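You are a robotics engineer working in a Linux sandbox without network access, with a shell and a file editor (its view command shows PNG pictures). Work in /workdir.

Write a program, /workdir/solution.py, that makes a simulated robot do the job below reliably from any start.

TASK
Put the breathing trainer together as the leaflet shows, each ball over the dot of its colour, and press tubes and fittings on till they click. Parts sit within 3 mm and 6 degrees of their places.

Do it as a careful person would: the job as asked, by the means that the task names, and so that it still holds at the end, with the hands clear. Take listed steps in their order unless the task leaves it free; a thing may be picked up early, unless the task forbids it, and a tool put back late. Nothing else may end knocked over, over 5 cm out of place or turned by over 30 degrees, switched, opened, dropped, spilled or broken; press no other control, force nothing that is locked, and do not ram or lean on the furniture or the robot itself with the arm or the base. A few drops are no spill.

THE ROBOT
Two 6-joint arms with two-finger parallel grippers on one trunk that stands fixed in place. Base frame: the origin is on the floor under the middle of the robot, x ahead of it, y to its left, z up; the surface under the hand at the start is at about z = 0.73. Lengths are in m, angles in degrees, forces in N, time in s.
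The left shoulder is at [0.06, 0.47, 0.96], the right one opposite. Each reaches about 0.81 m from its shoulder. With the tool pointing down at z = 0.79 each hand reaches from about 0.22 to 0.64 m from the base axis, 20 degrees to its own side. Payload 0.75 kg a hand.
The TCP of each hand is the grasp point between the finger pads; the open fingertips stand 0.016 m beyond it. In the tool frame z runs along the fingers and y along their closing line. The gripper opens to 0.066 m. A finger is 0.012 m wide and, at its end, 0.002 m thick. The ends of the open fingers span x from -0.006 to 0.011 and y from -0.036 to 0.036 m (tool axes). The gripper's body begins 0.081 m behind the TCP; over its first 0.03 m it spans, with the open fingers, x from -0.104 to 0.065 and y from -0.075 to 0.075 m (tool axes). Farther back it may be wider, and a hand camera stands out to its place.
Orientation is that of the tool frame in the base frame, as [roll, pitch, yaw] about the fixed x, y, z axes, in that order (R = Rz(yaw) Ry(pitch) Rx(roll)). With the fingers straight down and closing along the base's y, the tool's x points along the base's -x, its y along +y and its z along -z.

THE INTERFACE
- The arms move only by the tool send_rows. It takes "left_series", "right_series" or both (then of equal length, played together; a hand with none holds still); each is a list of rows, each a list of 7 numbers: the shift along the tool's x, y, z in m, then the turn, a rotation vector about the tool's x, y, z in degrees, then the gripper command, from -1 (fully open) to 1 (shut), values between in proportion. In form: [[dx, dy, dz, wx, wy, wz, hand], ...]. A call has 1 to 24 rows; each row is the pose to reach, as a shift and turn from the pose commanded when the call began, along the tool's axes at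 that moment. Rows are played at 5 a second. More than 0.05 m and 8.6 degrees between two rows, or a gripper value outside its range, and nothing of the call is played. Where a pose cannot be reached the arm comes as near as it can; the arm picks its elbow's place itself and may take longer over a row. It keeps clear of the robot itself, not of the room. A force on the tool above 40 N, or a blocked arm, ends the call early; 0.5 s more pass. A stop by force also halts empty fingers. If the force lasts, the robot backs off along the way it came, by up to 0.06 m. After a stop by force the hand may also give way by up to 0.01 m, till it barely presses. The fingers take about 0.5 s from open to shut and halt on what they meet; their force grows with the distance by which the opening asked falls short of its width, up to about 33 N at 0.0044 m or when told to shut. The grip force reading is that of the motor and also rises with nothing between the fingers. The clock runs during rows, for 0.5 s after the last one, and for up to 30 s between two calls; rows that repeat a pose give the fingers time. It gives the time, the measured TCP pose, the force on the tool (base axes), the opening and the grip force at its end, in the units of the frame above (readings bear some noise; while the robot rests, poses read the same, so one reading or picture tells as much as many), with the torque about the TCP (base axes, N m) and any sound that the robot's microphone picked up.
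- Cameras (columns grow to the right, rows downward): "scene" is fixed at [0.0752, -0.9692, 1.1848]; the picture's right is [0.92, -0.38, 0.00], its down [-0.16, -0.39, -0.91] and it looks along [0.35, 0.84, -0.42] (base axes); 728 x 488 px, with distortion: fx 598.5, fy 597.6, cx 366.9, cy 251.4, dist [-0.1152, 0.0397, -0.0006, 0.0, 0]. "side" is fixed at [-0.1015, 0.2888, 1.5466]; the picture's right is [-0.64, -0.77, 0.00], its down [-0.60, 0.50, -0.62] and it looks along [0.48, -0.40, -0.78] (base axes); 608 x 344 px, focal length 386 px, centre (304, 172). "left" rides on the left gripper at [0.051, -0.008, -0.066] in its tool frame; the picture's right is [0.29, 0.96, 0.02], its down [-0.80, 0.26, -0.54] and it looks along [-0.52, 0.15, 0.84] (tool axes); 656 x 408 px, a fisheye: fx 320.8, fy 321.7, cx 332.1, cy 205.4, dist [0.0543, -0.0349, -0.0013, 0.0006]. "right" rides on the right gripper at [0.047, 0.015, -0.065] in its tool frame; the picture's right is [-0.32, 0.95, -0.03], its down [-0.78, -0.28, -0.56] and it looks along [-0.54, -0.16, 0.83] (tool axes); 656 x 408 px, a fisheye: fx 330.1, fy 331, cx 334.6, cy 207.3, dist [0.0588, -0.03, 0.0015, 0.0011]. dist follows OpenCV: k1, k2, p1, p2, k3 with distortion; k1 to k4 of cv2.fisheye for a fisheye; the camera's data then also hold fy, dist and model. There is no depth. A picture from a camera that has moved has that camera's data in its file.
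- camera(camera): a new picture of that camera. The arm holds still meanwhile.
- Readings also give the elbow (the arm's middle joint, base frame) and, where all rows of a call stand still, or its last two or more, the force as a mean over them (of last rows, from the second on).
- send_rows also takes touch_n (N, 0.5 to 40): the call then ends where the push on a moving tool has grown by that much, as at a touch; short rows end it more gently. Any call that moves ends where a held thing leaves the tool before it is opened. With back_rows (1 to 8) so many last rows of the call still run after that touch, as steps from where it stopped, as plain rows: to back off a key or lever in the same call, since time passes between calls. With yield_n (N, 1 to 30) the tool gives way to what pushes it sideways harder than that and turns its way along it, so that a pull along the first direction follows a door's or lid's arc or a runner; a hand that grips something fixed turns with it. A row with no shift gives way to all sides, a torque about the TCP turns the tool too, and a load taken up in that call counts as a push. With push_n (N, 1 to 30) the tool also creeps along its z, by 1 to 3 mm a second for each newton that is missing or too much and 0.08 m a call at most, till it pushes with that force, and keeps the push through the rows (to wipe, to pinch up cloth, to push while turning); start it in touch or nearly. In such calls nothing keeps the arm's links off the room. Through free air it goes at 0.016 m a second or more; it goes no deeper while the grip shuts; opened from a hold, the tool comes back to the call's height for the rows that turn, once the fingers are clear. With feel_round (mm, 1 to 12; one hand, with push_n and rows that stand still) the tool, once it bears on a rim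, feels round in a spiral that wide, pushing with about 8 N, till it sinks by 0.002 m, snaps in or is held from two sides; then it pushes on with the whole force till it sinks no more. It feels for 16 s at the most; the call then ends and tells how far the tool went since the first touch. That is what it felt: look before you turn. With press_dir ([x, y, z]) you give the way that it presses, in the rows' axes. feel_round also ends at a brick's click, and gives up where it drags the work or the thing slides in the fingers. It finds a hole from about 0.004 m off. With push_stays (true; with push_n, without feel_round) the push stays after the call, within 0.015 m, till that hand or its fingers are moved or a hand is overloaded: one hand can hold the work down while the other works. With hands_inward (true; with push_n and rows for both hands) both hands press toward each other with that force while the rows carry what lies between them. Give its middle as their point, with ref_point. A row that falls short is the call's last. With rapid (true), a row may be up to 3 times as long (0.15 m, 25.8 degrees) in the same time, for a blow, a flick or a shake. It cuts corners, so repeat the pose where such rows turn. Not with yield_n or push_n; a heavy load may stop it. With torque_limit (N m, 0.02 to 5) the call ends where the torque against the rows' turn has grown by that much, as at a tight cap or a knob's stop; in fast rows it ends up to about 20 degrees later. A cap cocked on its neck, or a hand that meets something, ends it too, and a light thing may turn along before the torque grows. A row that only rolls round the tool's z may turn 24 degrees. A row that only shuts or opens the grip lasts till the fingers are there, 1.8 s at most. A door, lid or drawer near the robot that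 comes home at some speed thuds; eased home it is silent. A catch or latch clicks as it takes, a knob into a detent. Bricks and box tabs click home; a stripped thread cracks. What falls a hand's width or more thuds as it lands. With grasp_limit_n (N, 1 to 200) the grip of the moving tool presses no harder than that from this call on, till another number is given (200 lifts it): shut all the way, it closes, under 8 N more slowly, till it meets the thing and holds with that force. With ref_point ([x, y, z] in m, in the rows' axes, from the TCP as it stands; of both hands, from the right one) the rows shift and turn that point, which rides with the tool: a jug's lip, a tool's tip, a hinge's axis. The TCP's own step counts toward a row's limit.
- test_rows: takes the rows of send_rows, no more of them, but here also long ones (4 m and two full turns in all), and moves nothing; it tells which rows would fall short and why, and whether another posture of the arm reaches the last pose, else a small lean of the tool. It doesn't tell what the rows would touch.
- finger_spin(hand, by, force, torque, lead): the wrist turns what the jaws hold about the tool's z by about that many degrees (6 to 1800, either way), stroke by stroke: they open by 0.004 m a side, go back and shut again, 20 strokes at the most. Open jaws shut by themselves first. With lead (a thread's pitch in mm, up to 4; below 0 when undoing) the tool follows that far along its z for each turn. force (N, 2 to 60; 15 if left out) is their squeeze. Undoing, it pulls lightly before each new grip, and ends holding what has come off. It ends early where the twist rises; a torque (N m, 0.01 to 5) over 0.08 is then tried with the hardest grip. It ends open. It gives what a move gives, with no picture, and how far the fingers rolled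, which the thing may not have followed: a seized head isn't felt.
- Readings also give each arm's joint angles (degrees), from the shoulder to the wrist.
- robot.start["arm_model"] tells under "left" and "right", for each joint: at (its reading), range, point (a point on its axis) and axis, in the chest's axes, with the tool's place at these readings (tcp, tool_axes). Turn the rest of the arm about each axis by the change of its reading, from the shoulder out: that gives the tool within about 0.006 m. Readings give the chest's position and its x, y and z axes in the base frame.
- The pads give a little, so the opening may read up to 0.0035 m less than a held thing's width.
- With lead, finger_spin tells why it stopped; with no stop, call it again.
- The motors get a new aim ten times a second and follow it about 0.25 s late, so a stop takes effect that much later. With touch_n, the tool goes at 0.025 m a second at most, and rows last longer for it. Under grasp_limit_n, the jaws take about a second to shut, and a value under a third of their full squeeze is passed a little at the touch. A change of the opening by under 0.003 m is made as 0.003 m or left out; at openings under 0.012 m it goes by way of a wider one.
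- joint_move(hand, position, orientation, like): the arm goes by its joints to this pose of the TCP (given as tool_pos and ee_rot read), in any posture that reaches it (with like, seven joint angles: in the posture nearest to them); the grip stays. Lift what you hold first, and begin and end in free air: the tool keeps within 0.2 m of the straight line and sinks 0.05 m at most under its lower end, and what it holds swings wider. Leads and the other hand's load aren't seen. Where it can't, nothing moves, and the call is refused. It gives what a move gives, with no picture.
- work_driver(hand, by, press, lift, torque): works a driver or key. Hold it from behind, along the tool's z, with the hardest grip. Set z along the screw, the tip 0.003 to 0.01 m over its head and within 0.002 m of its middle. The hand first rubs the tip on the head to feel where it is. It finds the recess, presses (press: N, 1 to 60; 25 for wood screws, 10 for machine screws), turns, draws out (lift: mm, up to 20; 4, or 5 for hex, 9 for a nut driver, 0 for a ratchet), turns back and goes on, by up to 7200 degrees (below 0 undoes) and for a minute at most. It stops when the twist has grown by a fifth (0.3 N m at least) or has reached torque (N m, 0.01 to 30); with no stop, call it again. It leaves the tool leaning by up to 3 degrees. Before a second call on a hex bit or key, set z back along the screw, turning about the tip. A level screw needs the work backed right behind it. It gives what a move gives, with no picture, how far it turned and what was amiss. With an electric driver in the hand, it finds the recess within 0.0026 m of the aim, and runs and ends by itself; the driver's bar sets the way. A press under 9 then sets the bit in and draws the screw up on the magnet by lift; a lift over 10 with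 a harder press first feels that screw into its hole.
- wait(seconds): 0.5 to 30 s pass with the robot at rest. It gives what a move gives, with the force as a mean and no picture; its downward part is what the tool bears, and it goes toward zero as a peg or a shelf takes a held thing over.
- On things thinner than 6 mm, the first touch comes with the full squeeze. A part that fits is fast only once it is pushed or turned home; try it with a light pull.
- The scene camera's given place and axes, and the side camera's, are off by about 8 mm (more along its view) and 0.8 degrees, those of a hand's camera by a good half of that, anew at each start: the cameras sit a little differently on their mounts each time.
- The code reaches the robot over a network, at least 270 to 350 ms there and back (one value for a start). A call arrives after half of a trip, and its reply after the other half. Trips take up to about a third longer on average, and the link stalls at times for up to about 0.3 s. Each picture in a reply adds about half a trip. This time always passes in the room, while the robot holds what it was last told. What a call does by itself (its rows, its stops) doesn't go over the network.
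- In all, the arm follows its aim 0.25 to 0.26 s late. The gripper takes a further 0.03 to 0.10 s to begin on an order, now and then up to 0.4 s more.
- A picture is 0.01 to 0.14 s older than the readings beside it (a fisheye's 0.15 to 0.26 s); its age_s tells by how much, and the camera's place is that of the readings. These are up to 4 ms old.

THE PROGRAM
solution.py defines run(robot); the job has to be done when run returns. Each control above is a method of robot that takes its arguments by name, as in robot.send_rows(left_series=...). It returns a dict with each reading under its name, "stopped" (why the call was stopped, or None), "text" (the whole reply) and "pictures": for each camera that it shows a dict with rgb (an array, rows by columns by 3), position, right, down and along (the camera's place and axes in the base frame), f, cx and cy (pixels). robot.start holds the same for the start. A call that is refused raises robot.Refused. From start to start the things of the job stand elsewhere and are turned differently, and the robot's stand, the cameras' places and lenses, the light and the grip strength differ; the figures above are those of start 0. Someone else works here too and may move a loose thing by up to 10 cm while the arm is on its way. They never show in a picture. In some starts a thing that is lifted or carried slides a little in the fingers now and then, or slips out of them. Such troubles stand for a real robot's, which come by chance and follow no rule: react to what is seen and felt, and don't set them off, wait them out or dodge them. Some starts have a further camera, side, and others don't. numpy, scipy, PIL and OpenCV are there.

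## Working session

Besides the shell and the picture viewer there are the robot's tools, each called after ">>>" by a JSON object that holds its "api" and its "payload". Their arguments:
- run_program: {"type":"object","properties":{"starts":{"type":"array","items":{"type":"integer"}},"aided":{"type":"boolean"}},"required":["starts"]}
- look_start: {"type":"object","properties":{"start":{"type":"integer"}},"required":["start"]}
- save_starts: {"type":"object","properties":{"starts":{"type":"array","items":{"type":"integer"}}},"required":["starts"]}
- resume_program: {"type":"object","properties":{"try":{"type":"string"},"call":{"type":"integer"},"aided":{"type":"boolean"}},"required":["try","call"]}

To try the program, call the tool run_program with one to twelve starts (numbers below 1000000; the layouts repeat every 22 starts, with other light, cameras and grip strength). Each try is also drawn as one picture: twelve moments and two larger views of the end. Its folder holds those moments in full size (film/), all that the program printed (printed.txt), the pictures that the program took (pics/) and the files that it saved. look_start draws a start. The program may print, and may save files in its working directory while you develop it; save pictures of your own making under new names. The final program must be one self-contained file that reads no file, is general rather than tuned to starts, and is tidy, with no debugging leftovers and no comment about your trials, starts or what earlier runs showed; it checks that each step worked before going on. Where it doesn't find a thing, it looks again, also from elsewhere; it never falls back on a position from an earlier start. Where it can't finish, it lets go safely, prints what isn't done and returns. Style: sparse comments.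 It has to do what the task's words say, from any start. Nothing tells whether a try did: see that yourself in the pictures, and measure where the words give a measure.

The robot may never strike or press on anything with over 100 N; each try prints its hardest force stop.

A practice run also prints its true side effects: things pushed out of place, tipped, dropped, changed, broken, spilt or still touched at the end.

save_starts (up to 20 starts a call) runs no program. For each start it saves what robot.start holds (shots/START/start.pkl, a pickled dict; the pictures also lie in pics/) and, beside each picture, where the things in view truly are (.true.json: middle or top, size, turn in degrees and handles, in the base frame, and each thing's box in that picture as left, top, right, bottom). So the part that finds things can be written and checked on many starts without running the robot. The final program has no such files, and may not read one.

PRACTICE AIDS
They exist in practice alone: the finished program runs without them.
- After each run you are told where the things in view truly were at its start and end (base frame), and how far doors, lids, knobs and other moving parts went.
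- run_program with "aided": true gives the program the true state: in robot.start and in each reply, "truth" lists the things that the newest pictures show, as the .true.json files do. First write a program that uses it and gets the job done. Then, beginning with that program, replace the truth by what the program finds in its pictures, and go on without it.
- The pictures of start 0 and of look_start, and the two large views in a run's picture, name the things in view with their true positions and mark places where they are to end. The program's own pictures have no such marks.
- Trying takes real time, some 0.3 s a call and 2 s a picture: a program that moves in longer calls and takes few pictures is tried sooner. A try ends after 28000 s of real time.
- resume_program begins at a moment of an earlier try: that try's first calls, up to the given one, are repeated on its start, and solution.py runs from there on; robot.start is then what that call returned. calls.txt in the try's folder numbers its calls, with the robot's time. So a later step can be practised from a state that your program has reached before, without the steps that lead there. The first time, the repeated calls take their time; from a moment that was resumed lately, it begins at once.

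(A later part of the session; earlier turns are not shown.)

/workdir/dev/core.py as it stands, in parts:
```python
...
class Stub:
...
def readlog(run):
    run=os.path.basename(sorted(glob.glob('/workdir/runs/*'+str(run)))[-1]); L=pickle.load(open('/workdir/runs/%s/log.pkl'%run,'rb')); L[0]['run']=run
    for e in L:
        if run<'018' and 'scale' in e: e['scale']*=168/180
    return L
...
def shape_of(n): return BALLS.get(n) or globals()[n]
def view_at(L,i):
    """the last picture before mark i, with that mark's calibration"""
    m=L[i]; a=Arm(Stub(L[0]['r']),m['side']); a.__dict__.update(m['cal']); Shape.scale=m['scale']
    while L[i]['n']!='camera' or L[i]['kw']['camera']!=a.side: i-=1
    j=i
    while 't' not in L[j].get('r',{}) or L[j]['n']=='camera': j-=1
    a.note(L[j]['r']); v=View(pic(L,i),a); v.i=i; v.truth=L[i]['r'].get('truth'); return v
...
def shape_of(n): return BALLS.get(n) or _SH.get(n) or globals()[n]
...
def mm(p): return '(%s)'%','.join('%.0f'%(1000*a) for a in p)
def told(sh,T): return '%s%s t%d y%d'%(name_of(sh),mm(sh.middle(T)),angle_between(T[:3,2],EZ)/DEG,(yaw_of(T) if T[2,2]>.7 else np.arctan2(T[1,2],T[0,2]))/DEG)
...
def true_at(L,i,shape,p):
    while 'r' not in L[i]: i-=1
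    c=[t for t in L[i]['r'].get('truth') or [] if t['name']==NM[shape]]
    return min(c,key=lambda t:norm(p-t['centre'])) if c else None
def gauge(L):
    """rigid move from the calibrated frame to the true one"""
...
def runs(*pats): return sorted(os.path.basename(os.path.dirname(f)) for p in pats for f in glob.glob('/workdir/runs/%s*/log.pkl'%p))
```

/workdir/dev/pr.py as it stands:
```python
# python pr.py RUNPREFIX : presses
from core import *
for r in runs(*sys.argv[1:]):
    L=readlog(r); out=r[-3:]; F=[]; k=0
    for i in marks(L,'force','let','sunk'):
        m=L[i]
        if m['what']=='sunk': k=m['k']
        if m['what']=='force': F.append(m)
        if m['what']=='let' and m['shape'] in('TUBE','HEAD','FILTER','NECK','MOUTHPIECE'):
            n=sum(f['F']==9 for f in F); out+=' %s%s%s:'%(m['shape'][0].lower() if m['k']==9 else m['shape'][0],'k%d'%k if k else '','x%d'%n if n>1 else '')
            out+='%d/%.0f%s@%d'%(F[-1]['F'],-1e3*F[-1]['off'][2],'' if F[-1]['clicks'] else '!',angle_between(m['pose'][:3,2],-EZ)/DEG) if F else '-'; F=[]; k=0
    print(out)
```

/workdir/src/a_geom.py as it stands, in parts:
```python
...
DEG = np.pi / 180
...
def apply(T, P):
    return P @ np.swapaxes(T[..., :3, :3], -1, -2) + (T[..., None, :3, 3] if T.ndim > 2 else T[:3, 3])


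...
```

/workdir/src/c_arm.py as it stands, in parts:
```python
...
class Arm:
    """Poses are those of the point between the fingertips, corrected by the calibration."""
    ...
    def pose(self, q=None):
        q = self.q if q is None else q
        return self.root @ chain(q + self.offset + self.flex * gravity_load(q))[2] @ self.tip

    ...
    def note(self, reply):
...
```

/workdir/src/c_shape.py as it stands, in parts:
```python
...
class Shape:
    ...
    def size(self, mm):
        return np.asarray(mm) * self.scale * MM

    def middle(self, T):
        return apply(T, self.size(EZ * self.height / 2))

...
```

```bash
cd /workdir/dev; for r in 238 240 241 243 244 246 247 250; do echo == $r; python rep.py 020_start$r xx | grep -v REFUSED | cut -c1-170 | tail -12; done; python pr.py 020
```

```text
== 238
342 STOPPED stopped in row 6 (left hand): the held thing left the tool; the commanded pose is now the 
343 attempt tube for the yellow ball 1 the part slipped out of the fingers ['fetch', 'pick', 'rise', 'glide', 'play', 'check_grip']
398 STOPPED stopped in row 3 (left hand): the force on the tool changed by as much as was asked; the c
413 STOPPED stopped in row 3 (left hand): the force on the tool changed by as much as was asked; the c
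482 attempt tube for the green ball 1 no hand can get at the part ['fetch']
528 attempt tube for the green ball 2 no hand can get at the part ['fetch']
571 attempt tube for the green ball 3 no hand can get at the part ['fetch']
614 attempt tube for the green ball 4 no hand can get at the part ['fetch']
657 attempt tube for the green ball 5 no hand can get at the part ['fetch']
700 attempt tube for the green ball 6 no hand can get at the part ['fetch']
743 attempt tube for the green ball 7 no hand can get at the part ['fetch']
== 240
105 STOPPED stopped in row 6 (right hand): the held thing left the tool; the commanded pose is now the
106 note the part slipped out of the fingers
341 attempt seat for the green ball 1 the part is no longer there ['fetch', 'pick', 'sight_part']
980 attempt mouthpiece 1 no hand can get at the part ['fetch']
1029 attempt mouthpiece 2 no hand can get at the part ['fetch']
1075 attempt mouthpiece 3 no hand can get at the part ['fetch']
1121 attempt mouthpiece 4 no hand can get at the part ['fetch']
1167 attempt mouthpiece 5 no hand can get at the part ['fetch']
1213 attempt mouthpiece 6 no hand can get at the part ['fetch']
1259 attempt mouthpiece 7 no hand can get at the part ['fetch']
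== 241
== 243
386 STOPPED stopped in row 6 (left hand): the held thing left the tool; the commanded pose is now the 
387 attempt tube for the green ball 1 the part slipped out of the fingers ['fetch', 'pick', 'rise', 'glide', 'play', 'check_grip']
== 244
118 STOPPED stopped in row 3 (right hand): the force on the tool changed by as much as was asked; the 
== 246
114 STOPPED stopped in row 3 (right hand): the force on the tool changed by as much as was asked; the 
865 HEARD thud
== 247
116 STOPPED stopped in row 3 (right hand): the force on the tool changed by as much as was asked; the 
386 attempt tube for the yellow ball 1 the base is no longer there ['insert', 'approach', 'align']
451 attempt tube for the yellow ball 2 the base is no longer there ['insert', 'align']
469 STOPPED stopped in row 2 (left hand): the force on the tool changed by as much as was asked; the c
479 attempt tube for the yellow ball 3 the part is no longer there ['fetch', 'pick', 'sight_part']
783 attempt red ball 1 it does not show in its place []
874 attempt red ball 2 the part is not in sight ['fetch']
967 attempt red ball 3 the part is not in sight ['fetch']
1060 attempt red ball 4 the part is not in sight ['fetch']
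1153 attempt red ball 5 the part is not in sight ['fetch']
1245 attempt red ball 6 the part is not in sight ['fetch']
1338 attempt red ball 7 the part is not in sight ['fetch']
== 250
115 STOPPED stopped in row 2 (right hand): the force on the tool changed by as much as was asked; the 
238 T:22/1@59 T:22/2@71
240 Tk2:22/2@57 T:26/1@71 T:26/2@70 H:22/1@2 F:26/2@8 N:22/1@61
241 T:26/2@59 T:26/1@70 T:22/1@68 H:30/2@20 F:22/2@8 N:26/2@99 M:22/5@60
243 T:22/2@60 T:26/2@49 T:26/2@71 H:26/1@10 F:22/2@8 N:22/1@71 M:26/7@50
244 T:22/1@61 T:22/2@60 T:22/1@60 H:22/2@1 F:22/1@9 N:22/1@60 M:26/5@80
246 T:26/2@59 T:26/1@60 T:26/2@60 H:30/1@9 F:26/1@8 N:22/1@71 M:22/6@79
247 T:26/1@59 Tx2:22/2@10 Tk3:30/6@69
250 T:22/2@9 T:22/2@57 T:30/3@70 H:22/2@1 F:22/1@8 N:22/1@60 M:26/4@46
```

```bash
cd /workdir; for s in 238 240 241 243 244 246 247 250; do echo -n "$s: "; awk '{if($2-p>9) printf "%s:%.0f ", $1, $2-p; p=$2}' runs/020_start$s/calls.txt; echo; done; for s in 226 230 233; do echo -n "$s: "; awk '{if($2-p>9) printf "%s:%.0f ", $1, $2-p; p=$2}' runs/019_start$s/calls.txt; echo; done; ls -la --time-style=full-iso runs/020_start239 runs/020_start242 runs/020_start241| cut -c25-100; ls -la --time-style=full-iso runs/020_start239/mine | tail -3;  ls -la --time-style=full-iso runs/020_start241/mine | sed -n 28,36p; free -m; cat /sys/fs/cgroup/memory.max /sys/fs/cgroup/memory.events; dmesg 2>/dev/null | tail -5
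```

```text
238: 286:10 300:11 390:10 426:9 534:10 570:10 606:9 
240: 99:32 186:32 317:14 
241: 115:32 300:11 
243: 119:32 318:10 
244: 75:10 
246: 89:30 253:10 
247: 87:32 369:9 
250: 
226: 59:32 
230: 58:32 
233: 59:32 


t    4096 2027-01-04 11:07:13.630926514 +0000 .
t    4096 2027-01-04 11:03:51.966918008 +0000 ..
t    1516 1970-01-01 00:00:00.000000000 +0000 calls.txt
t    4096 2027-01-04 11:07:12.706926475 +0000 film
t 1519378 1970-01-01 00:00:00.000000000 +0000 film.png
t    4096 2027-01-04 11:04:49.218920423 +0000 mine
t    4096 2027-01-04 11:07:06.250926203 +0000 pics
t       0 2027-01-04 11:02:57.948981354 +0000 printed.txt
t  104695 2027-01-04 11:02:57.654691763 +0000 solution.py



t    4096 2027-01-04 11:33:25.098992796 +0000 .
t    4096 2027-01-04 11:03:51.966918008 +0000 ..
t   12167 1970-01-01 00:00:00.000000000 +0000 calls.txt
t    4096 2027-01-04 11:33:25.042992794 +0000 film
t 1509279 1970-01-01 00:00:00.000000000 +0000 film.png
t 6043367 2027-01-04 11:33:02.810991856 +0000 log.pkl
t    4096 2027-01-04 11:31:01.842986754 +0000 mine
t   12288 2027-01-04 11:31:01.826986753 +0000 pics
t      29 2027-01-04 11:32:59.238991705 +0000 printed.txt
t  104695 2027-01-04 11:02:17.098209615 +0000 solution.py



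t    4096 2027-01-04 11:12:54.570940894 +0000 .
t    4096 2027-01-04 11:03:51.966918008 +0000 ..
t    1497 1970-01-01 00:00:00.000000000 +0000 calls.txt
t    4096 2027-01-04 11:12:53.790940861 +0000 film
t 1471652 1970-01-01 00:00:00.000000000 +0000 film.png
t    4096 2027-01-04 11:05:06.342921145 +0000 mine
t    4096 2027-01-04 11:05:06.292307622 +0000 pics
t       0 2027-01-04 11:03:06.760705016 +0000 printed.txt
t  104695 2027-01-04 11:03:06.454918857 +0000 solution.py
-rw-r--r-- 1 agent agent 379092 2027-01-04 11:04:41.794920110 +0000 0079_left.png
-rw-r--r-- 1 agent agent 380380 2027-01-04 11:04:45.262920256 +0000 0082_left.png
-rw-r--r-- 1 agent agent 359791 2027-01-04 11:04:49.286920426 +0000 0086_left.png
-rw-r--r-- 1 agent agent 367306 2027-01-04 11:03:49.790917916 +0000 0076_left.png
-rw-r--r-- 1 agent agent 371757 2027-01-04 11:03:53.718918082 +0000 0079_left.png
-rw-r--r-- 1 agent agent 405679 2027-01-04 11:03:56.962918219 +0000 0082_left.png
-rw-r--r-- 1 agent agent 388464 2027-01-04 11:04:01.242918399 +0000 0085_left.png
-rw-r--r-- 1 agent agent 435764 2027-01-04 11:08:07.278928777 +0000 0093_right.png
-rw-r--r-- 1 agent agent 416866 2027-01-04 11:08:13.502929039 +0000 0098_right.png
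-rw-r--r-- 1 agent agent 419106 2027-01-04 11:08:27.002929609 +0000 0107_right.png
-rw-r--r-- 1 agent agent 412371 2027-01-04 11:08:40.326930171 +0000 0111_right.png
-rw-r--r-- 1 agent agent 413435 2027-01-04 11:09:06.130931259 +0000 0120_right.png
               total        used        free      shared  buff/cache   available
Mem:            3984         383        3397          13         438        3601
Swap:              0           0           0cat: /sys/fs/cgroup/memory.max: No such file or directory
cat: /sys/fs/cgroup/memory.events: No such file or directory
```

```bash
cd /workdir/dev; python rep.py 020_start246 marks,truth,calls 828 870 | cut -c1-200 | grep -v "^[0-9]* base" | tail -36; echo; python rep.py 020_start243 marks,truth 800 900 | cut -c1-150 | grep -v "^[0-9]* base" | tail -22
```

```text
837 held r MOUTHPIECE 0.75 0.75 [ 0.1  0.1 -0.1] [0.1 0.2 0.1] 
839    joint_move l (348,4,933) gap 66.0 [-3.2  5.3  0. ] 
843 joint r MOUTHPIECE [-0.2  0.1 -0.1] [ 0.  -0.1 -0.1] 63/73 19/22
844   TRUTH send_rows mouthpiece(354,-73,881) t0 y-149
844    send_rows r (359,-83,864) gap 19.7 [-0.9  0.5  1.5] 
845    send_rows r (359,-83,864) gap 19.7 [-0.3  0.1  1.5] 
846   TRUTH send_rows mouthpiece(354,-74,878) t0 y-149
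846    send_rows r (358,-84,860) gap 19.7 [-1.  -0.2  1.9] 
847 peck 0 MOUTHPIECE [-1.4  0.1 10.4] lean 79
848   TRUTH send_rows mouthpiece(355,-73,875) t0 y-149
848    send_rows r (359,-83,858) gap 19.7 [-2.9 -2.   5.2] 
849   TRUTH send_rows base(391,-22,793) t0 y30 tube(359,-18,802) t180 y50 tube(398,5,802) t180 y137 tube(437,28,802) t180 y162 head(381,-5,855) t0 y30 filter(354,-75,780) t0 y-25
849    send_rows r (359,-84,858) gap 19.7 [-1.3 -0.5  2.9] 
850    send_rows r (359,-84,856) gap 19.7 [-6.  -5.2  7.2] 
851   TRUTH send_rows green(438,28,785) t69 y16
851    send_rows r (359,-84,856) gap 19.7 [2.3 1.  3.5] 
852    send_rows r (359,-84,856) gap 19.7 [-4.3 -2.3  8. ] 
853 sunk 0 MOUTHPIECE [0.4 0.4 5.6] lean 80
854    send_rows r (359,-84,855) gap 19.7 [-0.6 -0.2  7.6] 
855 force 9 [-0.6 -0.2  7.6] [-0.  -0.  -0.3] 0
856   TRUTH send_rows mouthpiece(355,-74,871) t0 y-149
856    send_rows r (359,-84,854) gap 19.7 [-1.3 -0.4 14.2] 
857 force 16 [-1.3 -0.4 14.2] [-0.1 -0.2 -1.7] 0
858   TRUTH send_rows mouthpiece(355,-74,867) t0 y-149
858    send_rows r (359,-84,850) gap 19.7 [-2.4 -1.8 15.1] snap
859 force 22 [-2.4 -1.8 15.1] [ 0.   0.1 -5.8] 1
860    send_rows r (359,-84,850) gap 19.7 [-1.6 -0.7  2.5] 
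861 let 0 MOUTHPIECE [-0.1  0.1 -0.1] lean 79
862    send_rows r (359,-84,850) gap 26.9 [-3.1 -0.4  1.8] 
863   TRUTH send_rows base(384,-45,825) t19 y34 seat(351,-53,797) t19 y150 red(351,-46,817) t89 y-31 seat(424,-4,778) t19 y70 yellow(388,-22,807) t41 y-79 seat(388,-29,787) t19 y-46 green(425,3,797) t
863    send_rows r (358,-85,916) gap 26.2 [ 4.9  2.9 -6.3] 
864   TRUTH joint_move base(383,-47,823) t20 y34 seat(423,-6,775) t20 y70 yellow(387,-24,805) t41 y-80 seat(386,-31,786) t20 y-46 green(424,1,795) t49 y41
864    joint_move l (379,534,1089) gap 66.0 [4.2 0.5 2.1] 
865   TRUTH joint_move base(413,-402,784) t97 y126 seat(419,-429,762) t97 y-41 red(399,-444,758) t58 y-22 seat(392,-338,766) t97 y123 yellow(373,-407,758) t156 y-149 seat(403,-385,763) t97 y-98 green(
865    joint_move r (379,-534,1088) gap 26.6 [ 3.5 -1.   0.6] thud
865 HEARD thud

822   TRUTH joint_move mouthpiece(417,-388,774) t87 y-78
823   TRUTH joint_move mouthpiece(445,-343,787) t71 y-114
824   TRUTH joint_move mouthpiece(374,-74,945) t5 y-162
825   TRUTH joint_move mouthpiece(372,-74,909) t1 y-162
828 held r MOUTHPIECE 0.76 0.77 [ 0.1 -0.  -0.2] [0.  0.1 0. ] 
830 joint r MOUTHPIECE [ 0.1 -0.   0.1] [0.  0.2 0.1] 58/66
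831   TRUTH send_rows mouthpiece(371,-76,876) t0 y-162
834 held r MOUTHPIECE 0.77 0.76 [0. 0. 0.] [-0.  0.  0.] 
845 joint r MOUTHPIECE [-0.3  0.1 -0.4] [-0.1 -0.   0.1] 59/66 10/16
846   TRUTH send_rows mouthpiece(372,-76,870) t1 y-162
848 peck 0 MOUTHPIECE [-0.1 -0.2 11.9] lean 50
849   TRUTH send_rows mouthpiece(372,-77,865) t1 y-162
851   TRUTH send_rows mouthpiece(372,-76,862) t1 y-162
855 sunk 0 MOUTHPIECE [0.4 1.5 4.8] lean 50
857 force 9 [-2.6 -1.   8.6] [-0.2 -0.2 -0.1] 0
859 force 16 [-0.5 -0.5 13. ] [-0.1 -0.3 -0.4] 0
860   TRUTH send_rows mouthpiece(371,-76,858) t1 y-161
861 force 22 [ 0.3  1.7 14. ] [-0.5 -1.1 -3.8] 0
863 force 26 [ 1.   0.6 17.3] [-0.1 -2.2 -6.6] 1
865 let 0 MOUTHPIECE [ 0.  -0.9 -1.8] lean 50
867   TRUTH send_rows base(399,-58,812) t22 y27 seat(441,-25,764) t22 y113 red(367,-56,805) t85 y-75 seat(365,-63,786) t22 y93 yellow(405,-37,793) t74
868   TRUTH joint_move base(395,-43,785) t0 y-29 seat(458,-57,756) t0 y54 red(383,-15,776) t115 y-167 seat(383,-15,756) t0 y36 yellow(421,-35,776) t35
```

```bash
cd /workdir/dev; python rep.py 020_start247 marks,truth 355 700 | grep -v "^[0-9]* force" | grep -v "^[0-9]* held" | sed -e 's/seat([^)]*) t[0-9]* y[-0-9]* *//g' | cut -c1-140 | head -120
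```

```text
355   TRUTH joint_move tube(447,17,821) t132 y-136
356 REFUSED it found no way there; nothing moved
357   TRUTH joint_move tube(399,-39,850) t133 y179
358   TRUTH joint_move tube(321,-72,878) t127 y133
362 base l BASE 0.63 240.0 [-2.3 -0.9 -0.5] [-0.1  0.  -0.4] 
363 joint l TUBE [-0.2 -0.4 -0.1] [ 0.2 -0.   0. ] 113/273
364 REFUSED it found no way there; nothing moved
365 REFUSED it found no way there; nothing moved
366   TRUTH joint_move tube(414,-60,882) t129 y174
367   TRUTH joint_move tube(473,-30,874) t128 y-155
368 REFUSED it found no way there; nothing moved
369   TRUTH joint_move tube(492,-4,858) t125 y-120
370   TRUTH joint_move tube(476,5,846) t125 y-56
371 REFUSED it found no way there; nothing moved
372   TRUTH joint_move tube(383,-23,799) t133 y31
373   TRUTH joint_move base(289,-89,796) t0 y65 tube(300,-64,881) t146 y80 tube(261,-104,805) t180 y54
377 base l BASE 0.14 192.0 [ 8.5  4.6 -1.8] [ 0.4 -0.1  5.2] 
381 base r BASE 0.09 405.0 [-1.5  1.9 -1.9] [ 0.3 -0.1 -1.7] 
385 base r BASE 0.13 390.0 [  0.2 -13.3  -0.1] [ 0.4 -0.1  6.1] 
386 attempt tube for the yellow ball 1 the base is no longer there ['insert', 'approach', 'align']
387   TRUTH joint_move tube(395,543,1054) t130 y49
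391 base r BASE 0.10 390.0 [-11.3  -5.4  -1.1] [ 0.3 -0.1  3.4] 
392 base r BASE 0.69 364.0 [-2.1 -0.9  0.6] [ 0.1 -0.  -0. ] 
393 base r BASE 0.44 391.0 [-1.1  0.8  0.1] [ 0.   0.  -4.9] 
394 base r BASE 0.30 327.0 [-2.1 -2.8 -0.5] [0.1 0.1 0.1] 
396   TRUTH joint_move base(274,-98,796) t0 y64 tube(277,-99,883) t169 y96 tube(246,-112,805) t180 y52
398   TRUTH camera tube(277,-98,880) t169 y96
400 base l BASE 0.63 346.0 [-14.   -7.8   1.2] [-0.   0.1 -1.7] 
401 joint l TUBE [-0.2 -0.2 -1.1] [ 0.1 -0.1  0.2] 56/252
402   TRUTH send_rows base(260,-103,796) t0 y61 tube(262,-102,855) t169 y96 tube(231,-116,805) t180 y50
408 base l BASE 0.60 344.0 [-15.   -4.5  -2. ] [-0.  -0.  -2.4] 
412 base r BASE 0.64 395.0 [-1.7 -1.   0.6] [ 0.2 -0.1 -0.1] 
413 joint l TUBE [ 0.5  0.1 -0.8] [ 0.1  0.3 -0.4] 57/238 31/134
414   TRUTH send_rows base(241,-106,796) t3 y58 tube(241,-106,843) t168 y93 tube(210,-118,804) t177 y46
417 peck 0 TUBE [ 0.7  0.3 23.1] lean 52
418   TRUTH send_rows tube(241,-107,835) t168 y94
419   TRUTH send_rows tube(241,-106,828) t169 y94
420   TRUTH send_rows tube(241,-107,822) t169 y94
421   TRUTH send_rows tube(242,-107,818) t169 y94
422 sunk 0 TUBE [ 0.7 -0.4 -0.2] lean 52
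433   TRUTH send_rows tube(247,-105,816) t166 y96
439 base l BASE 0.17 365.0 [-13.2  -0.6  -0.5] [-0.1 -0.1 -6.4] 
442 base r BASE 0.17 427.0 [-11.5 -13.5   2.8] [ 0.3 -0.4  6.1] 
446 base r BASE 0.31 430.0 [-12.4  -8.4   0.8] [-0.2 -0.1 -7.8] 
450 base r BASE 0.32 431.0 [-12.2  -8.5   0.8] [-0.2 -0.1 -7.8] 
451 attempt tube for the yellow ball 2 the base is no longer there ['insert', 'align']
452   TRUTH send_rows tube(245,-105,859) t164 y96
453   TRUTH send_rows tube(245,-105,905) t164 y96
454   TRUTH joint_move tube(391,545,1053) t134 y49
458 base r BASE 0.31 390.0 [-9.8  9.2  0.4] [ 0.2  0.1 -3. ] 
459 base r BASE 0.64 382.0 [-2.2  0.2  1.2] [-0.  -0.1  2.5] 
460 base r BASE 0.30 357.0 [ 0.3  1.4 -0.4] [ 0.   0.  -2.5] 
461 base r BASE 0.42 397.0 [0.9 1.9 1. ] [ 0.1 -0.1 -6.9] 
462 aside 0.9
464   TRUTH joint_move tube(403,240,836) t153 y76
468   TRUTH send_rows tube(409,239,796) t164 y72
469 STOPPED stopped in row 2 (left hand): the force on the tool changed by as much as was asked; the c
470   TRUTH send_rows tube(411,232,795) t171 y76
471   TRUTH send_rows tube(415,225,793) t180 y77
472 shift 4.7 4.0 False
473 choose 0.2
478 sight l TUBE 0.13 232.0 [ 2.9 -2.6  0.4] [ 1.   1.1 -0.1] TUBE(433,277,786) t1 y-135
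479 attempt tube for the yellow ball 3 the part is no longer there ['fetch', 'pick', 'sight_part']
483 base l BASE 0.61 434.0 [ 0.  -0.1  0. ] [-0.1 -0.3 -0.5] 
484 base l BASE 0.61 435.0 [-1.5 -0.9  1.6] [-0.3 -0.7  1.8] 
485 base l BASE 0.30 433.0 [0.  1.3 0.6] [0.  0.1 2. ] 
486 base l BASE 0.61 435.0 [11.  16.7  1.2] [ 0.  -0.3  2.2] 
520 stock yellow(354,148,755) t0 y0; red(363,110,753) t0 y0; green(299,254,747) t0 y0; TUBE(549,283,753) t90 y149; TUBE(413,224,793) t1 y0; 
521 choose 0.2
525 sight l TUBE 0.46 235.0 [-0.3  0.3 -0.4] [-0.9 -0.4  0. ] TUBE(413,224,793) t0 y0
530 sight l TUBE 0.49 306.0 [-0.1  0.1 -0.3] [0.1 0.3 0.3] TUBE(413,224,792) t0 y0
533 down [0.4 0.7 0.4] lean 9
535 shut 32.0
536   TRUTH send_rows tube(415,225,833) t179 y77
540   TRUTH joint_move tube(233,-82,868) t179 y44
544 base l BASE 0.54 359.0 [ 0.3  0.3 -0.1] [-0.  -0.1 -0.3] 
545 joint l TUBE [ 1.  -0.2 -0.1] [ 0.   0.4 -0. ] 140/276
546   TRUTH send_rows tube(234,-82,838) t179 y44
550 base l BASE 0.53 350.0 [ 0.5 -0.  -0.1] [0.2 0.5 0. ] 
554 base r BASE 0.57 339.0 [-2.  -0.4  0.2] [ 0.2 -0.3  1.1] 
555 joint l TUBE [ 0.8 -0.7 -1.6] [-0.3  0.1 -0.1] 132/277 49/146
556   TRUTH send_rows tube(234,-81,835) t179 y44
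557 peck 0 TUBE [ 0.1 -0.6 27.3] lean 10
558   TRUTH send_rows tube(233,-79,825) t179 y44
559   TRUTH send_rows tube(236,-80,818) t179 y44
560   TRUTH send_rows tube(234,-80,807) t179 y44
562 sunk 0 TUBE [ 0.8  0.5 -1. ] lean 10
570 let 0 TUBE [ 0.5  0.5 -2.6] lean 10
572   TRUTH send_rows tube(232,-81,805) t177 y44
573 attempt tube for the green ball 0 None 
574 choose 1.3
580 sight l TUBE 0.64 264.0 [-0.6  0.7  0.7] [ 0.3  0.5 -0.1] TUBE(548,284,754) t89 y149
585 sight l TUBE 0.57 317.0 [-0.2  0.1  0.1] [ 0.1  0.1 -0. ] TUBE(548,284,754) t89 y149
588 down [-0.5  0.1 -0.5] lean 19
590 shut 31.6
591   TRUTH send_rows tube(550,288,795) t90 y-119
595   TRUTH joint_move tube(451,93,875) t116 y-104
596   TRUTH joint_move tube(258,-43,869) t179 y-104
600 base l BASE 0.36 273.0 [-1.3 -0.  -3. ] [-0.3  0.4 -0.3] 
604 base r BASE 0.52 441.0 [-0.8 -1.4 -1.2] [-0.1  0.1  0.7] 
605 joint l TUBE [-0.3  2.5 -1.9] [0.  0.2 0.1] 159/284 88/172
606   TRUTH send_rows tube(260,-46,842) t179 y-104
610 base l BASE 0.31 310.0 [-0.3  2.2 -4.9] [-0.2  0.3 -1.1] 
613 base r BASE 0.52 437.0 [-1.4  1.1 -3.2] [-0.  -0.1  0.7] 
617 base r BASE 0.51 463.0 [-2.7  2.  -3.3] [-0.2 -0.1  0.5] 
618 joint l TUBE [ 0.2  3.3 -0.5] [-0.1  0.1 -0.1] 148/285 64/149 33/148
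619   TRUTH send_rows tube(260,-48,836) t179 y-104
620   TRUTH send_rows tube(257,-47,832) t180 y-104
622 peck 0 TUBE [-0.2  1.6 22.4] lean 70
623   TRUTH send_rows tube(258,-48,827) t179 y-104
624   TRUTH send_rows tube(260,-51,827) t179 y-103
629 stuck 0 TUBE [ 1.2 -0.6 15.7] lean 70
630   TRUTH send_rows tube(259,-49,841) t180 y-104
634 base l BASE 0.35 306.0 [-1.5  5.4 -5.1] [-0.3  0.1 -0. ] 
637 base r BASE 0.51 463.0 [-2.9  5.3 -3.9] [-0.3 -0.   0.5] 
642 base r BASE 0.52 348.0 [-1.3  3.8 -2.6] [-0.2  0.3  1. ] 
646 base r BASE 0.52 348.0 [-1.3  3.7 -2.6] [-0.2  0.2  1. ] 
647 joint l TUBE [-1.1  4.1 -1.1] [ 0.2 -0.2  0.1] 156/285 38/138 66/131 64/132
649 peck 1 TUBE [ 0.1  0.6 25.3] lean 70
650   TRUTH send_rows tube(260,-50,831) t179 y-104
```

```bash
cd /workdir/dev; python rep.py 020_start247 marks,truth 328 412 | grep -v "^[0-9]* base" | grep -v "TRUTH joint" | grep -v REFUSED| sed -e 's/seat([^)]*) t[0-9]* y[-0-9]* *//g' | cut -c1-140 | head -40
```

```text
328 choose 1.3
335 sight l TUBE 0.44 258.0 [-1.   0.8  0.8] [ 0.1  0.1 -0.3] TUBE(434,128,760) t89 y152
340 sight l TUBE 0.37 318.0 [-0.2 -0.3 -0.1] [-0.  -0.   0.1] TUBE(433,128,760) t89 y152
343 down [-0.3 -0.4  0.6] lean 19
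345 shut 32.0
346   TRUTH send_rows tube(438,130,802) t90 y66
349 held l TUBE 0.39 0.39 [ 0.2 -0.   0.4] [-0.1  0.  -0.4] 
361 held l TUBE 0.37 0.2 [-11.9   1.7  -5.7] [-4.9 -3.7 -0.6] 
363 joint l TUBE [-0.2 -0.4 -0.1] [ 0.2 -0.   0. ] 113/273
376 held l TUBE 0.34 0.19 [-7.7  2.   4.3] [ 0.1 22.5 -1.8] 
386 attempt tube for the yellow ball 1 the base is no longer there ['insert', 'approach', 'align']
398   TRUTH camera tube(277,-98,880) t169 y96
399 held l TUBE 0.23 0.25 [-3.4 -0.6  2.9] [-1.8 -0.6  0.1] 
401 joint l TUBE [-0.2 -0.2 -1.1] [ 0.1 -0.1  0.2] 56/252
402   TRUTH send_rows base(260,-103,796) t0 y61 tube(262,-102,855) t169 y96 tube(231,-116,805) t180 y50
407 held l TUBE 0.29 0.27 [ 2.8 -0.1 -2. ] [-0.8  0.2 -0.7] 
```

```bash
cd /workdir/dev; python rep.py 020_start247 truth,calls 345 359 | cut -c1-140; cat sv.py; python sv.py 247:349 247:361 247:376 247:399
```

```text
346   TRUTH send_rows tube(438,130,802) t90 y66
346    send_rows l (418,149,811) gap 32.0 [ 0.3  0.1 -3.5] 
350 REFUSED it found no way there; nothing moved
351 REFUSED it found no way there; nothing moved
352   TRUTH joint_move tube(455,77,791) t132 y-64
352    joint_move l (444,105,825) gap 31.6 [ 1.  -1.   1.9] 
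353 REFUSED it found no way there; nothing moved
354   TRUTH joint_move tube(457,47,806) t131 y-104
354    joint_move l (447,80,837) gap 31.6 [-0.7 -0.7  0.4] 
355   TRUTH joint_move tube(447,17,821) t132 y-136
355    joint_move l (442,55,849) gap 31.6 [-0.1 -0.1  1.2] 
356 REFUSED it found no way there; nothing moved
357   TRUTH joint_move tube(399,-39,850) t133 y179
357    joint_move l (404,7,872) gap 31.6 [0.6 0.5 0.8] 
358   TRUTH joint_move tube(321,-72,878) t127 y133
358    joint_move l (341,-23,894) gap 31.6 [ 0.  -0.4  0.9] 
# python sv.py [p] RUN:MARK ...  full views with the mark's fit
from core import *
ims=[]; plain=False
for a in sys.argv[1:]:
    if a in 'pd': plain=a=='p'; continue
    r,i=a.split(':'); L=readlog(r); i=int(i); m=L[i]
    if m['n']=='camera':
        im=pic(L,i)['rgb'][...,::-1].astype('f'); ims.append(cv2.resize(np.clip(im*230/np.percentile(im,98),0,255).astype('u1'),(656,408))); continue
    v=view_at(L,i)
    if m['what']=='held': v=v.riding()
    ims.append(draw(v,[] if plain else [(shape_of(m['shape']),m['T'])],1))
sheet(ims,2)
```

View /workdir/tmp/a.png

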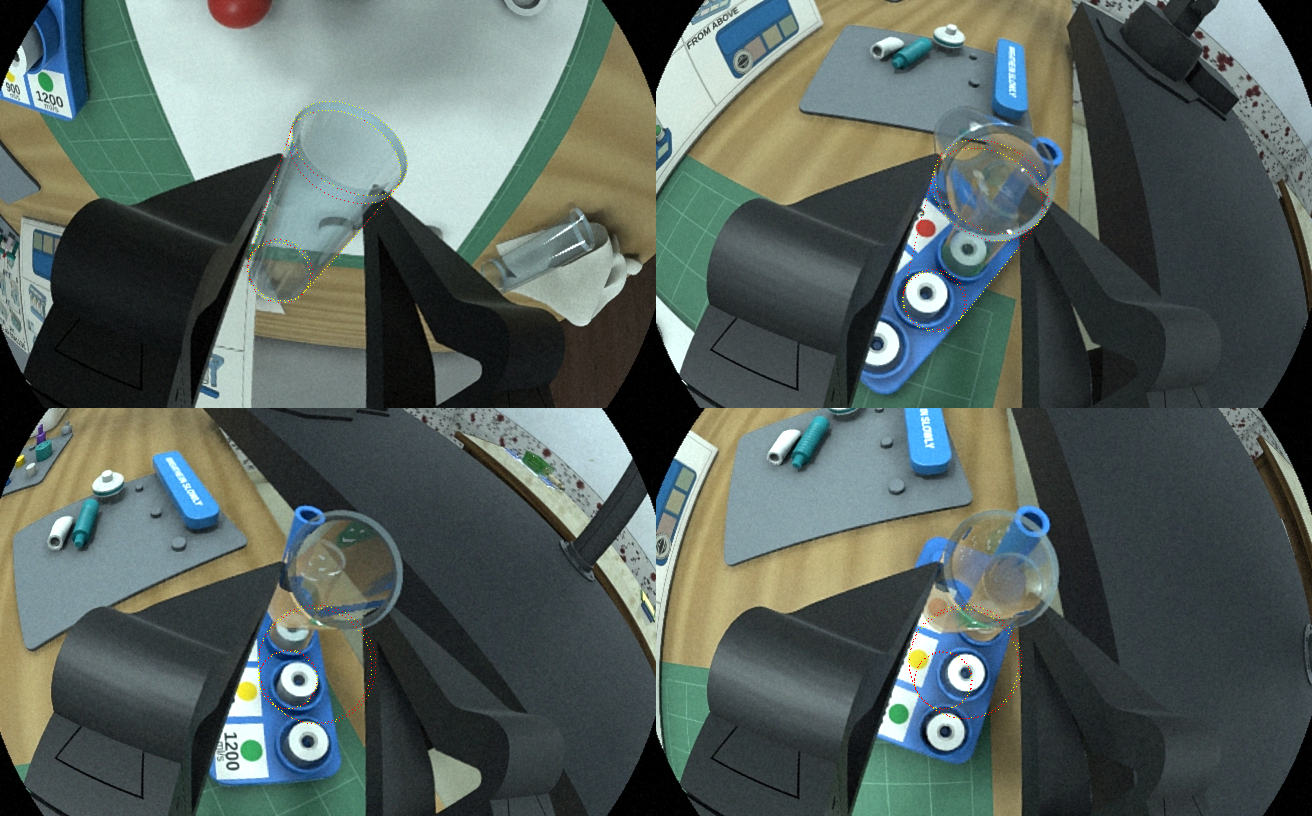

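```bash
cd /workdir/dev; cat > t34.py <<'E'
# python t34.py RUN HELDMARK N : expected vs true pose of the held part along the following calls
from core import *
L=readlog(sys.argv[1]); i=int(sys.argv[2]); m=L[i]; v=view_at(L,i); a=v.arm; sh=shape_of(m['shape']); G=gauge(L)
print((a.q/DEG).round())
for k in range(i,i+int(sys.argv[3])):
    e=L[k]
    if 'refused' in e: print(k,'refused',np.round(e['kw']['like']))
    if e['n'] in('joint_move','send_rows') and 'r' in e:
        a.note(e['r']); T=G@a.pose()@m['T']; t=true_at(L,k,sh,sh.middle(T))
        print(k,e['n'],'%.1f'%e['r']['t'],(a.q/DEG).round(),told(sh,T),'low %.0f'%(1e3*apply(T,sh.size(sh.corners))[:,2].min()),t and (mm(t['centre']),t['tilt']),e['r']['text'][:0])
print(L[i+3]['r']['text'][:400])
E
python t34.py 247 349 10
```

```text
[-44.  28. 103.  10.  32. -27.]
350 refused [  49.   31.    0.  108.  -57.  -42. -145.]
351 refused [ 47.  29.   0. 105. -34.  -5. -59.]
352 joint_move 452.6 [-45.  29. 104.  22.  13.  16.] TUBE(444,69,821) t96 y99 low 799 ('(455,77,791)', 132) 
353 refused [ 47.  29.   0. 105. -34.  -5. -59.]
354 joint_move 454.8 [-46.  29. 105.  29.   4.  36.] TUBE(435,42,830) t89 y74 low 813 ('(457,47,806)', 131) 
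355 joint_move 456.4 [-46.  30. 105.  36.  -5.  57.] TUBE(420,19,838) t76 y52 low 811 ('(447,17,821)', 132) 
356 refused [  49.   31.    0.  108.  -57.  -42. -145.]
357 joint_move 459.1 [-48.  30. 106.  47. -23. 101.] TUBE(374,-17,850) t41 y-56 low 803 ('(399,-39,850)', 133) 
358 joint_move 461.0 [-49.  31. 108.  57. -41. 145.] TUBE(318,-41,867) t0 y-89 low 819 ('(321,-72,878)', 127) 
t: 452.6
left_tool_pos: [0.4435, 0.105, 0.8253]
left_ee_rot: [153.9, 24.0, 93.0]
left_ft_force: [1.0, -1.0, 1.9]
left_wrist_torque: [0.11, 0.05, 0.06]
left_finger_gap: 0.0316
left_gripper_force: 33.1
left_joint angles: [45.5, 28.9, 0.0, 104.1, -22.5, 13.4, -15.5]
left_elbow: [0.198, 0.3289, 1.194]
right_tool_pos: [0.3805, -0.5345, 1.0889]
right_ee_rot: [179.9, 8.3, 168.6]
right_ft_force: [4.2, -0.
```

```bash
cd /workdir/dev; cat > t35.py <<'E'
from core import *
R=[];X=[]
for r in runs('019','020'):
    L=readlog(r); A={s:Arm(Stub(L[0]['r']),s) for s in('left','right')}; t=0; last=None; nref=0
    for i,e in enumerate(L[1:],1):
        if 'refused' in e and e['n']=='joint_move':
            a=A[e['kw']['hand']]; g=np.delete(e['kw']['like'],2)*a.mirror; X.append((r[-3:],i,a.gap<.05,(a.q/DEG).round(),g.round())); nref+=1
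        if 'r' in e:
            if e['n']=='joint_move':
                a=A[e['kw']['hand']]; q=a.q.copy(); T=a.pose(); a.note(e['r']); d=np.abs(a.q-q)/DEG
                R.append((r[-3:],i,e['r']['t']-t,d.max(),norm((a.pose()-T)[:3,3]),last,nref,a.gap<.05,np.abs(a.q/DEG-np.delete(e['kw']['like'],2)*a.mirror).max()))
            if e['n']!='camera':
                t=e['r']['t']
                for a in A.values(): a.note(e['r'])
            last=e['n']; nref=0
im=np.full((600,1400,3),255,'u1')
for x in R:
    if x[5]!='camera' or x[6]: cv2.circle(im,(int(x[3]*4),int(600-60*(x[2]-.38*x[6]-.6*(x[5]=='camera')))),2,(0,0,255) if x[6] else (0,160,0) if x[7] else (255,0,0),-1)
cv2.imwrite('/workdir/tmp/a.png',im)
print(len(R),len(X),sum(x[2] for x in X),[x for x in R if x[0]=='247' and x[1]==352],[x[:2] for x in R if x[-1]>8])
for x in X[::4][:28]: print(*x)
E
python t35.py; python sl.py 020 2>&1 | tail -12 | cut -c1-200
```

```text
2653 77 71 [('247', 352, 4.5, np.float64(43.253899685321336), np.float64(0.05790257496406088), 'camera', 2, True, np.float64(0.39397194566531013))] []
226 318 True [-13.  54.  65. -50.  46.  90.] [-41.  45.  66. -58.  67. -74.]
226 681 True [-50.  24. 113.  11.  35. -55.] [-50.  23. 110.  14.   1. -32.]
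227 216 True [-53.  42.  61.  11.  40. -21.] [ -59.   37.   58.   -9.   36. -160.]
227 426 False [-79.  30.  86.  34.  39. -39.] [-80.  25.  88.  33.  40. -40.]
227 442 True [ 14.  -4. 121. -35.  27. -68.] [  27.   -2.  133.  -54.   -3. -101.]
228 710 True [   4.    9.  146.   67.   27. -125.] [32. 37. 92. 52. 90. 41.]
230 82 True [ 36.  43.  57.  28.  40. 138.] [54. 38. 62. -3. 65. 44.]
233 298 True [-49.  37.  76. -75.  56. -73.] [-31.  26. 122.  58. -30. -35.]
234 80 True [  56.   47.   60.  -16.   45. -152.] [ 52.  35.  62.   4.  65. -45.]
235 321 True [-11.  45.  78. -31.  67. 117.] [-39.  45.  72. -66.  68. -68.]
236 266 True [-25.  -3. 156.   5. -44.  -4.] [-36.  17. 113. -19.  10. -52.]
237 271 True [-46.  12. 154. -24. -43.   4.] [-42.  28.  70. -51.  68. -83.]
241 355 True [ -18.   27.   99.  -11.   68. -153.] [-33.  44.  85.  86. -56. 126.]
241 766 True [  28.   13.  137.    9.   37. -148.] [ 35.  20. 128.  -2. -25. -72.]
241 775 True [ 39.  33. 125.  -8. -56. -35.] [ 42.  45. 120. -14. -86.   3.]
243 820 True [  2.  17. 156. -57. -42.  11.] [34. 21. 96. 59. 60. 68.]
246 766 True [ 46.  12. 124. -30.  39. -70.] [ 48.  16. 128. -23.  -4. -30.]
247 353 True [-45.  29. 104.  22.  13.  16.] [-47.  29. 105.  34.  -5.  59.]
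247 368 True [-47.  31.  99.  22. -11.  95.] [-45.  31.  88. -12.  20.  44.]
250 798 True [  40.   -7.  132.   75.   33. -106.] [ 71.  -2. 132. -66.  32.  92.]
238 441 joint_move TUBE [-5.3  3.2 -1.2] gap 31.4>31.4 tilt 0>2
238 442 joint_move TUBE [ 7.6 -2.9  0.6] gap 31.4>31.4 tilt 2>-0
240 838 send_rows HEAD [0.7 0.4 3.9] gap 38.4>38.4 tilt 0>-0
247 352 joint_move TUBE [20.7 -2.  25.4] gap 32.0>31.6 tilt 0>-36
247 372 joint_move TUBE [-9.1  0.7 -4.1] gap 31.6>31.6 tilt -19>-24
250 109 joint_move BASE [3.2 0.7 5.7] gap 20.0>20.0 tilt -0>-4
250 790 joint_move MOUTHPIECE [-2.9  1.   7.9] gap 23.5>11.9 tilt -3>-2
```

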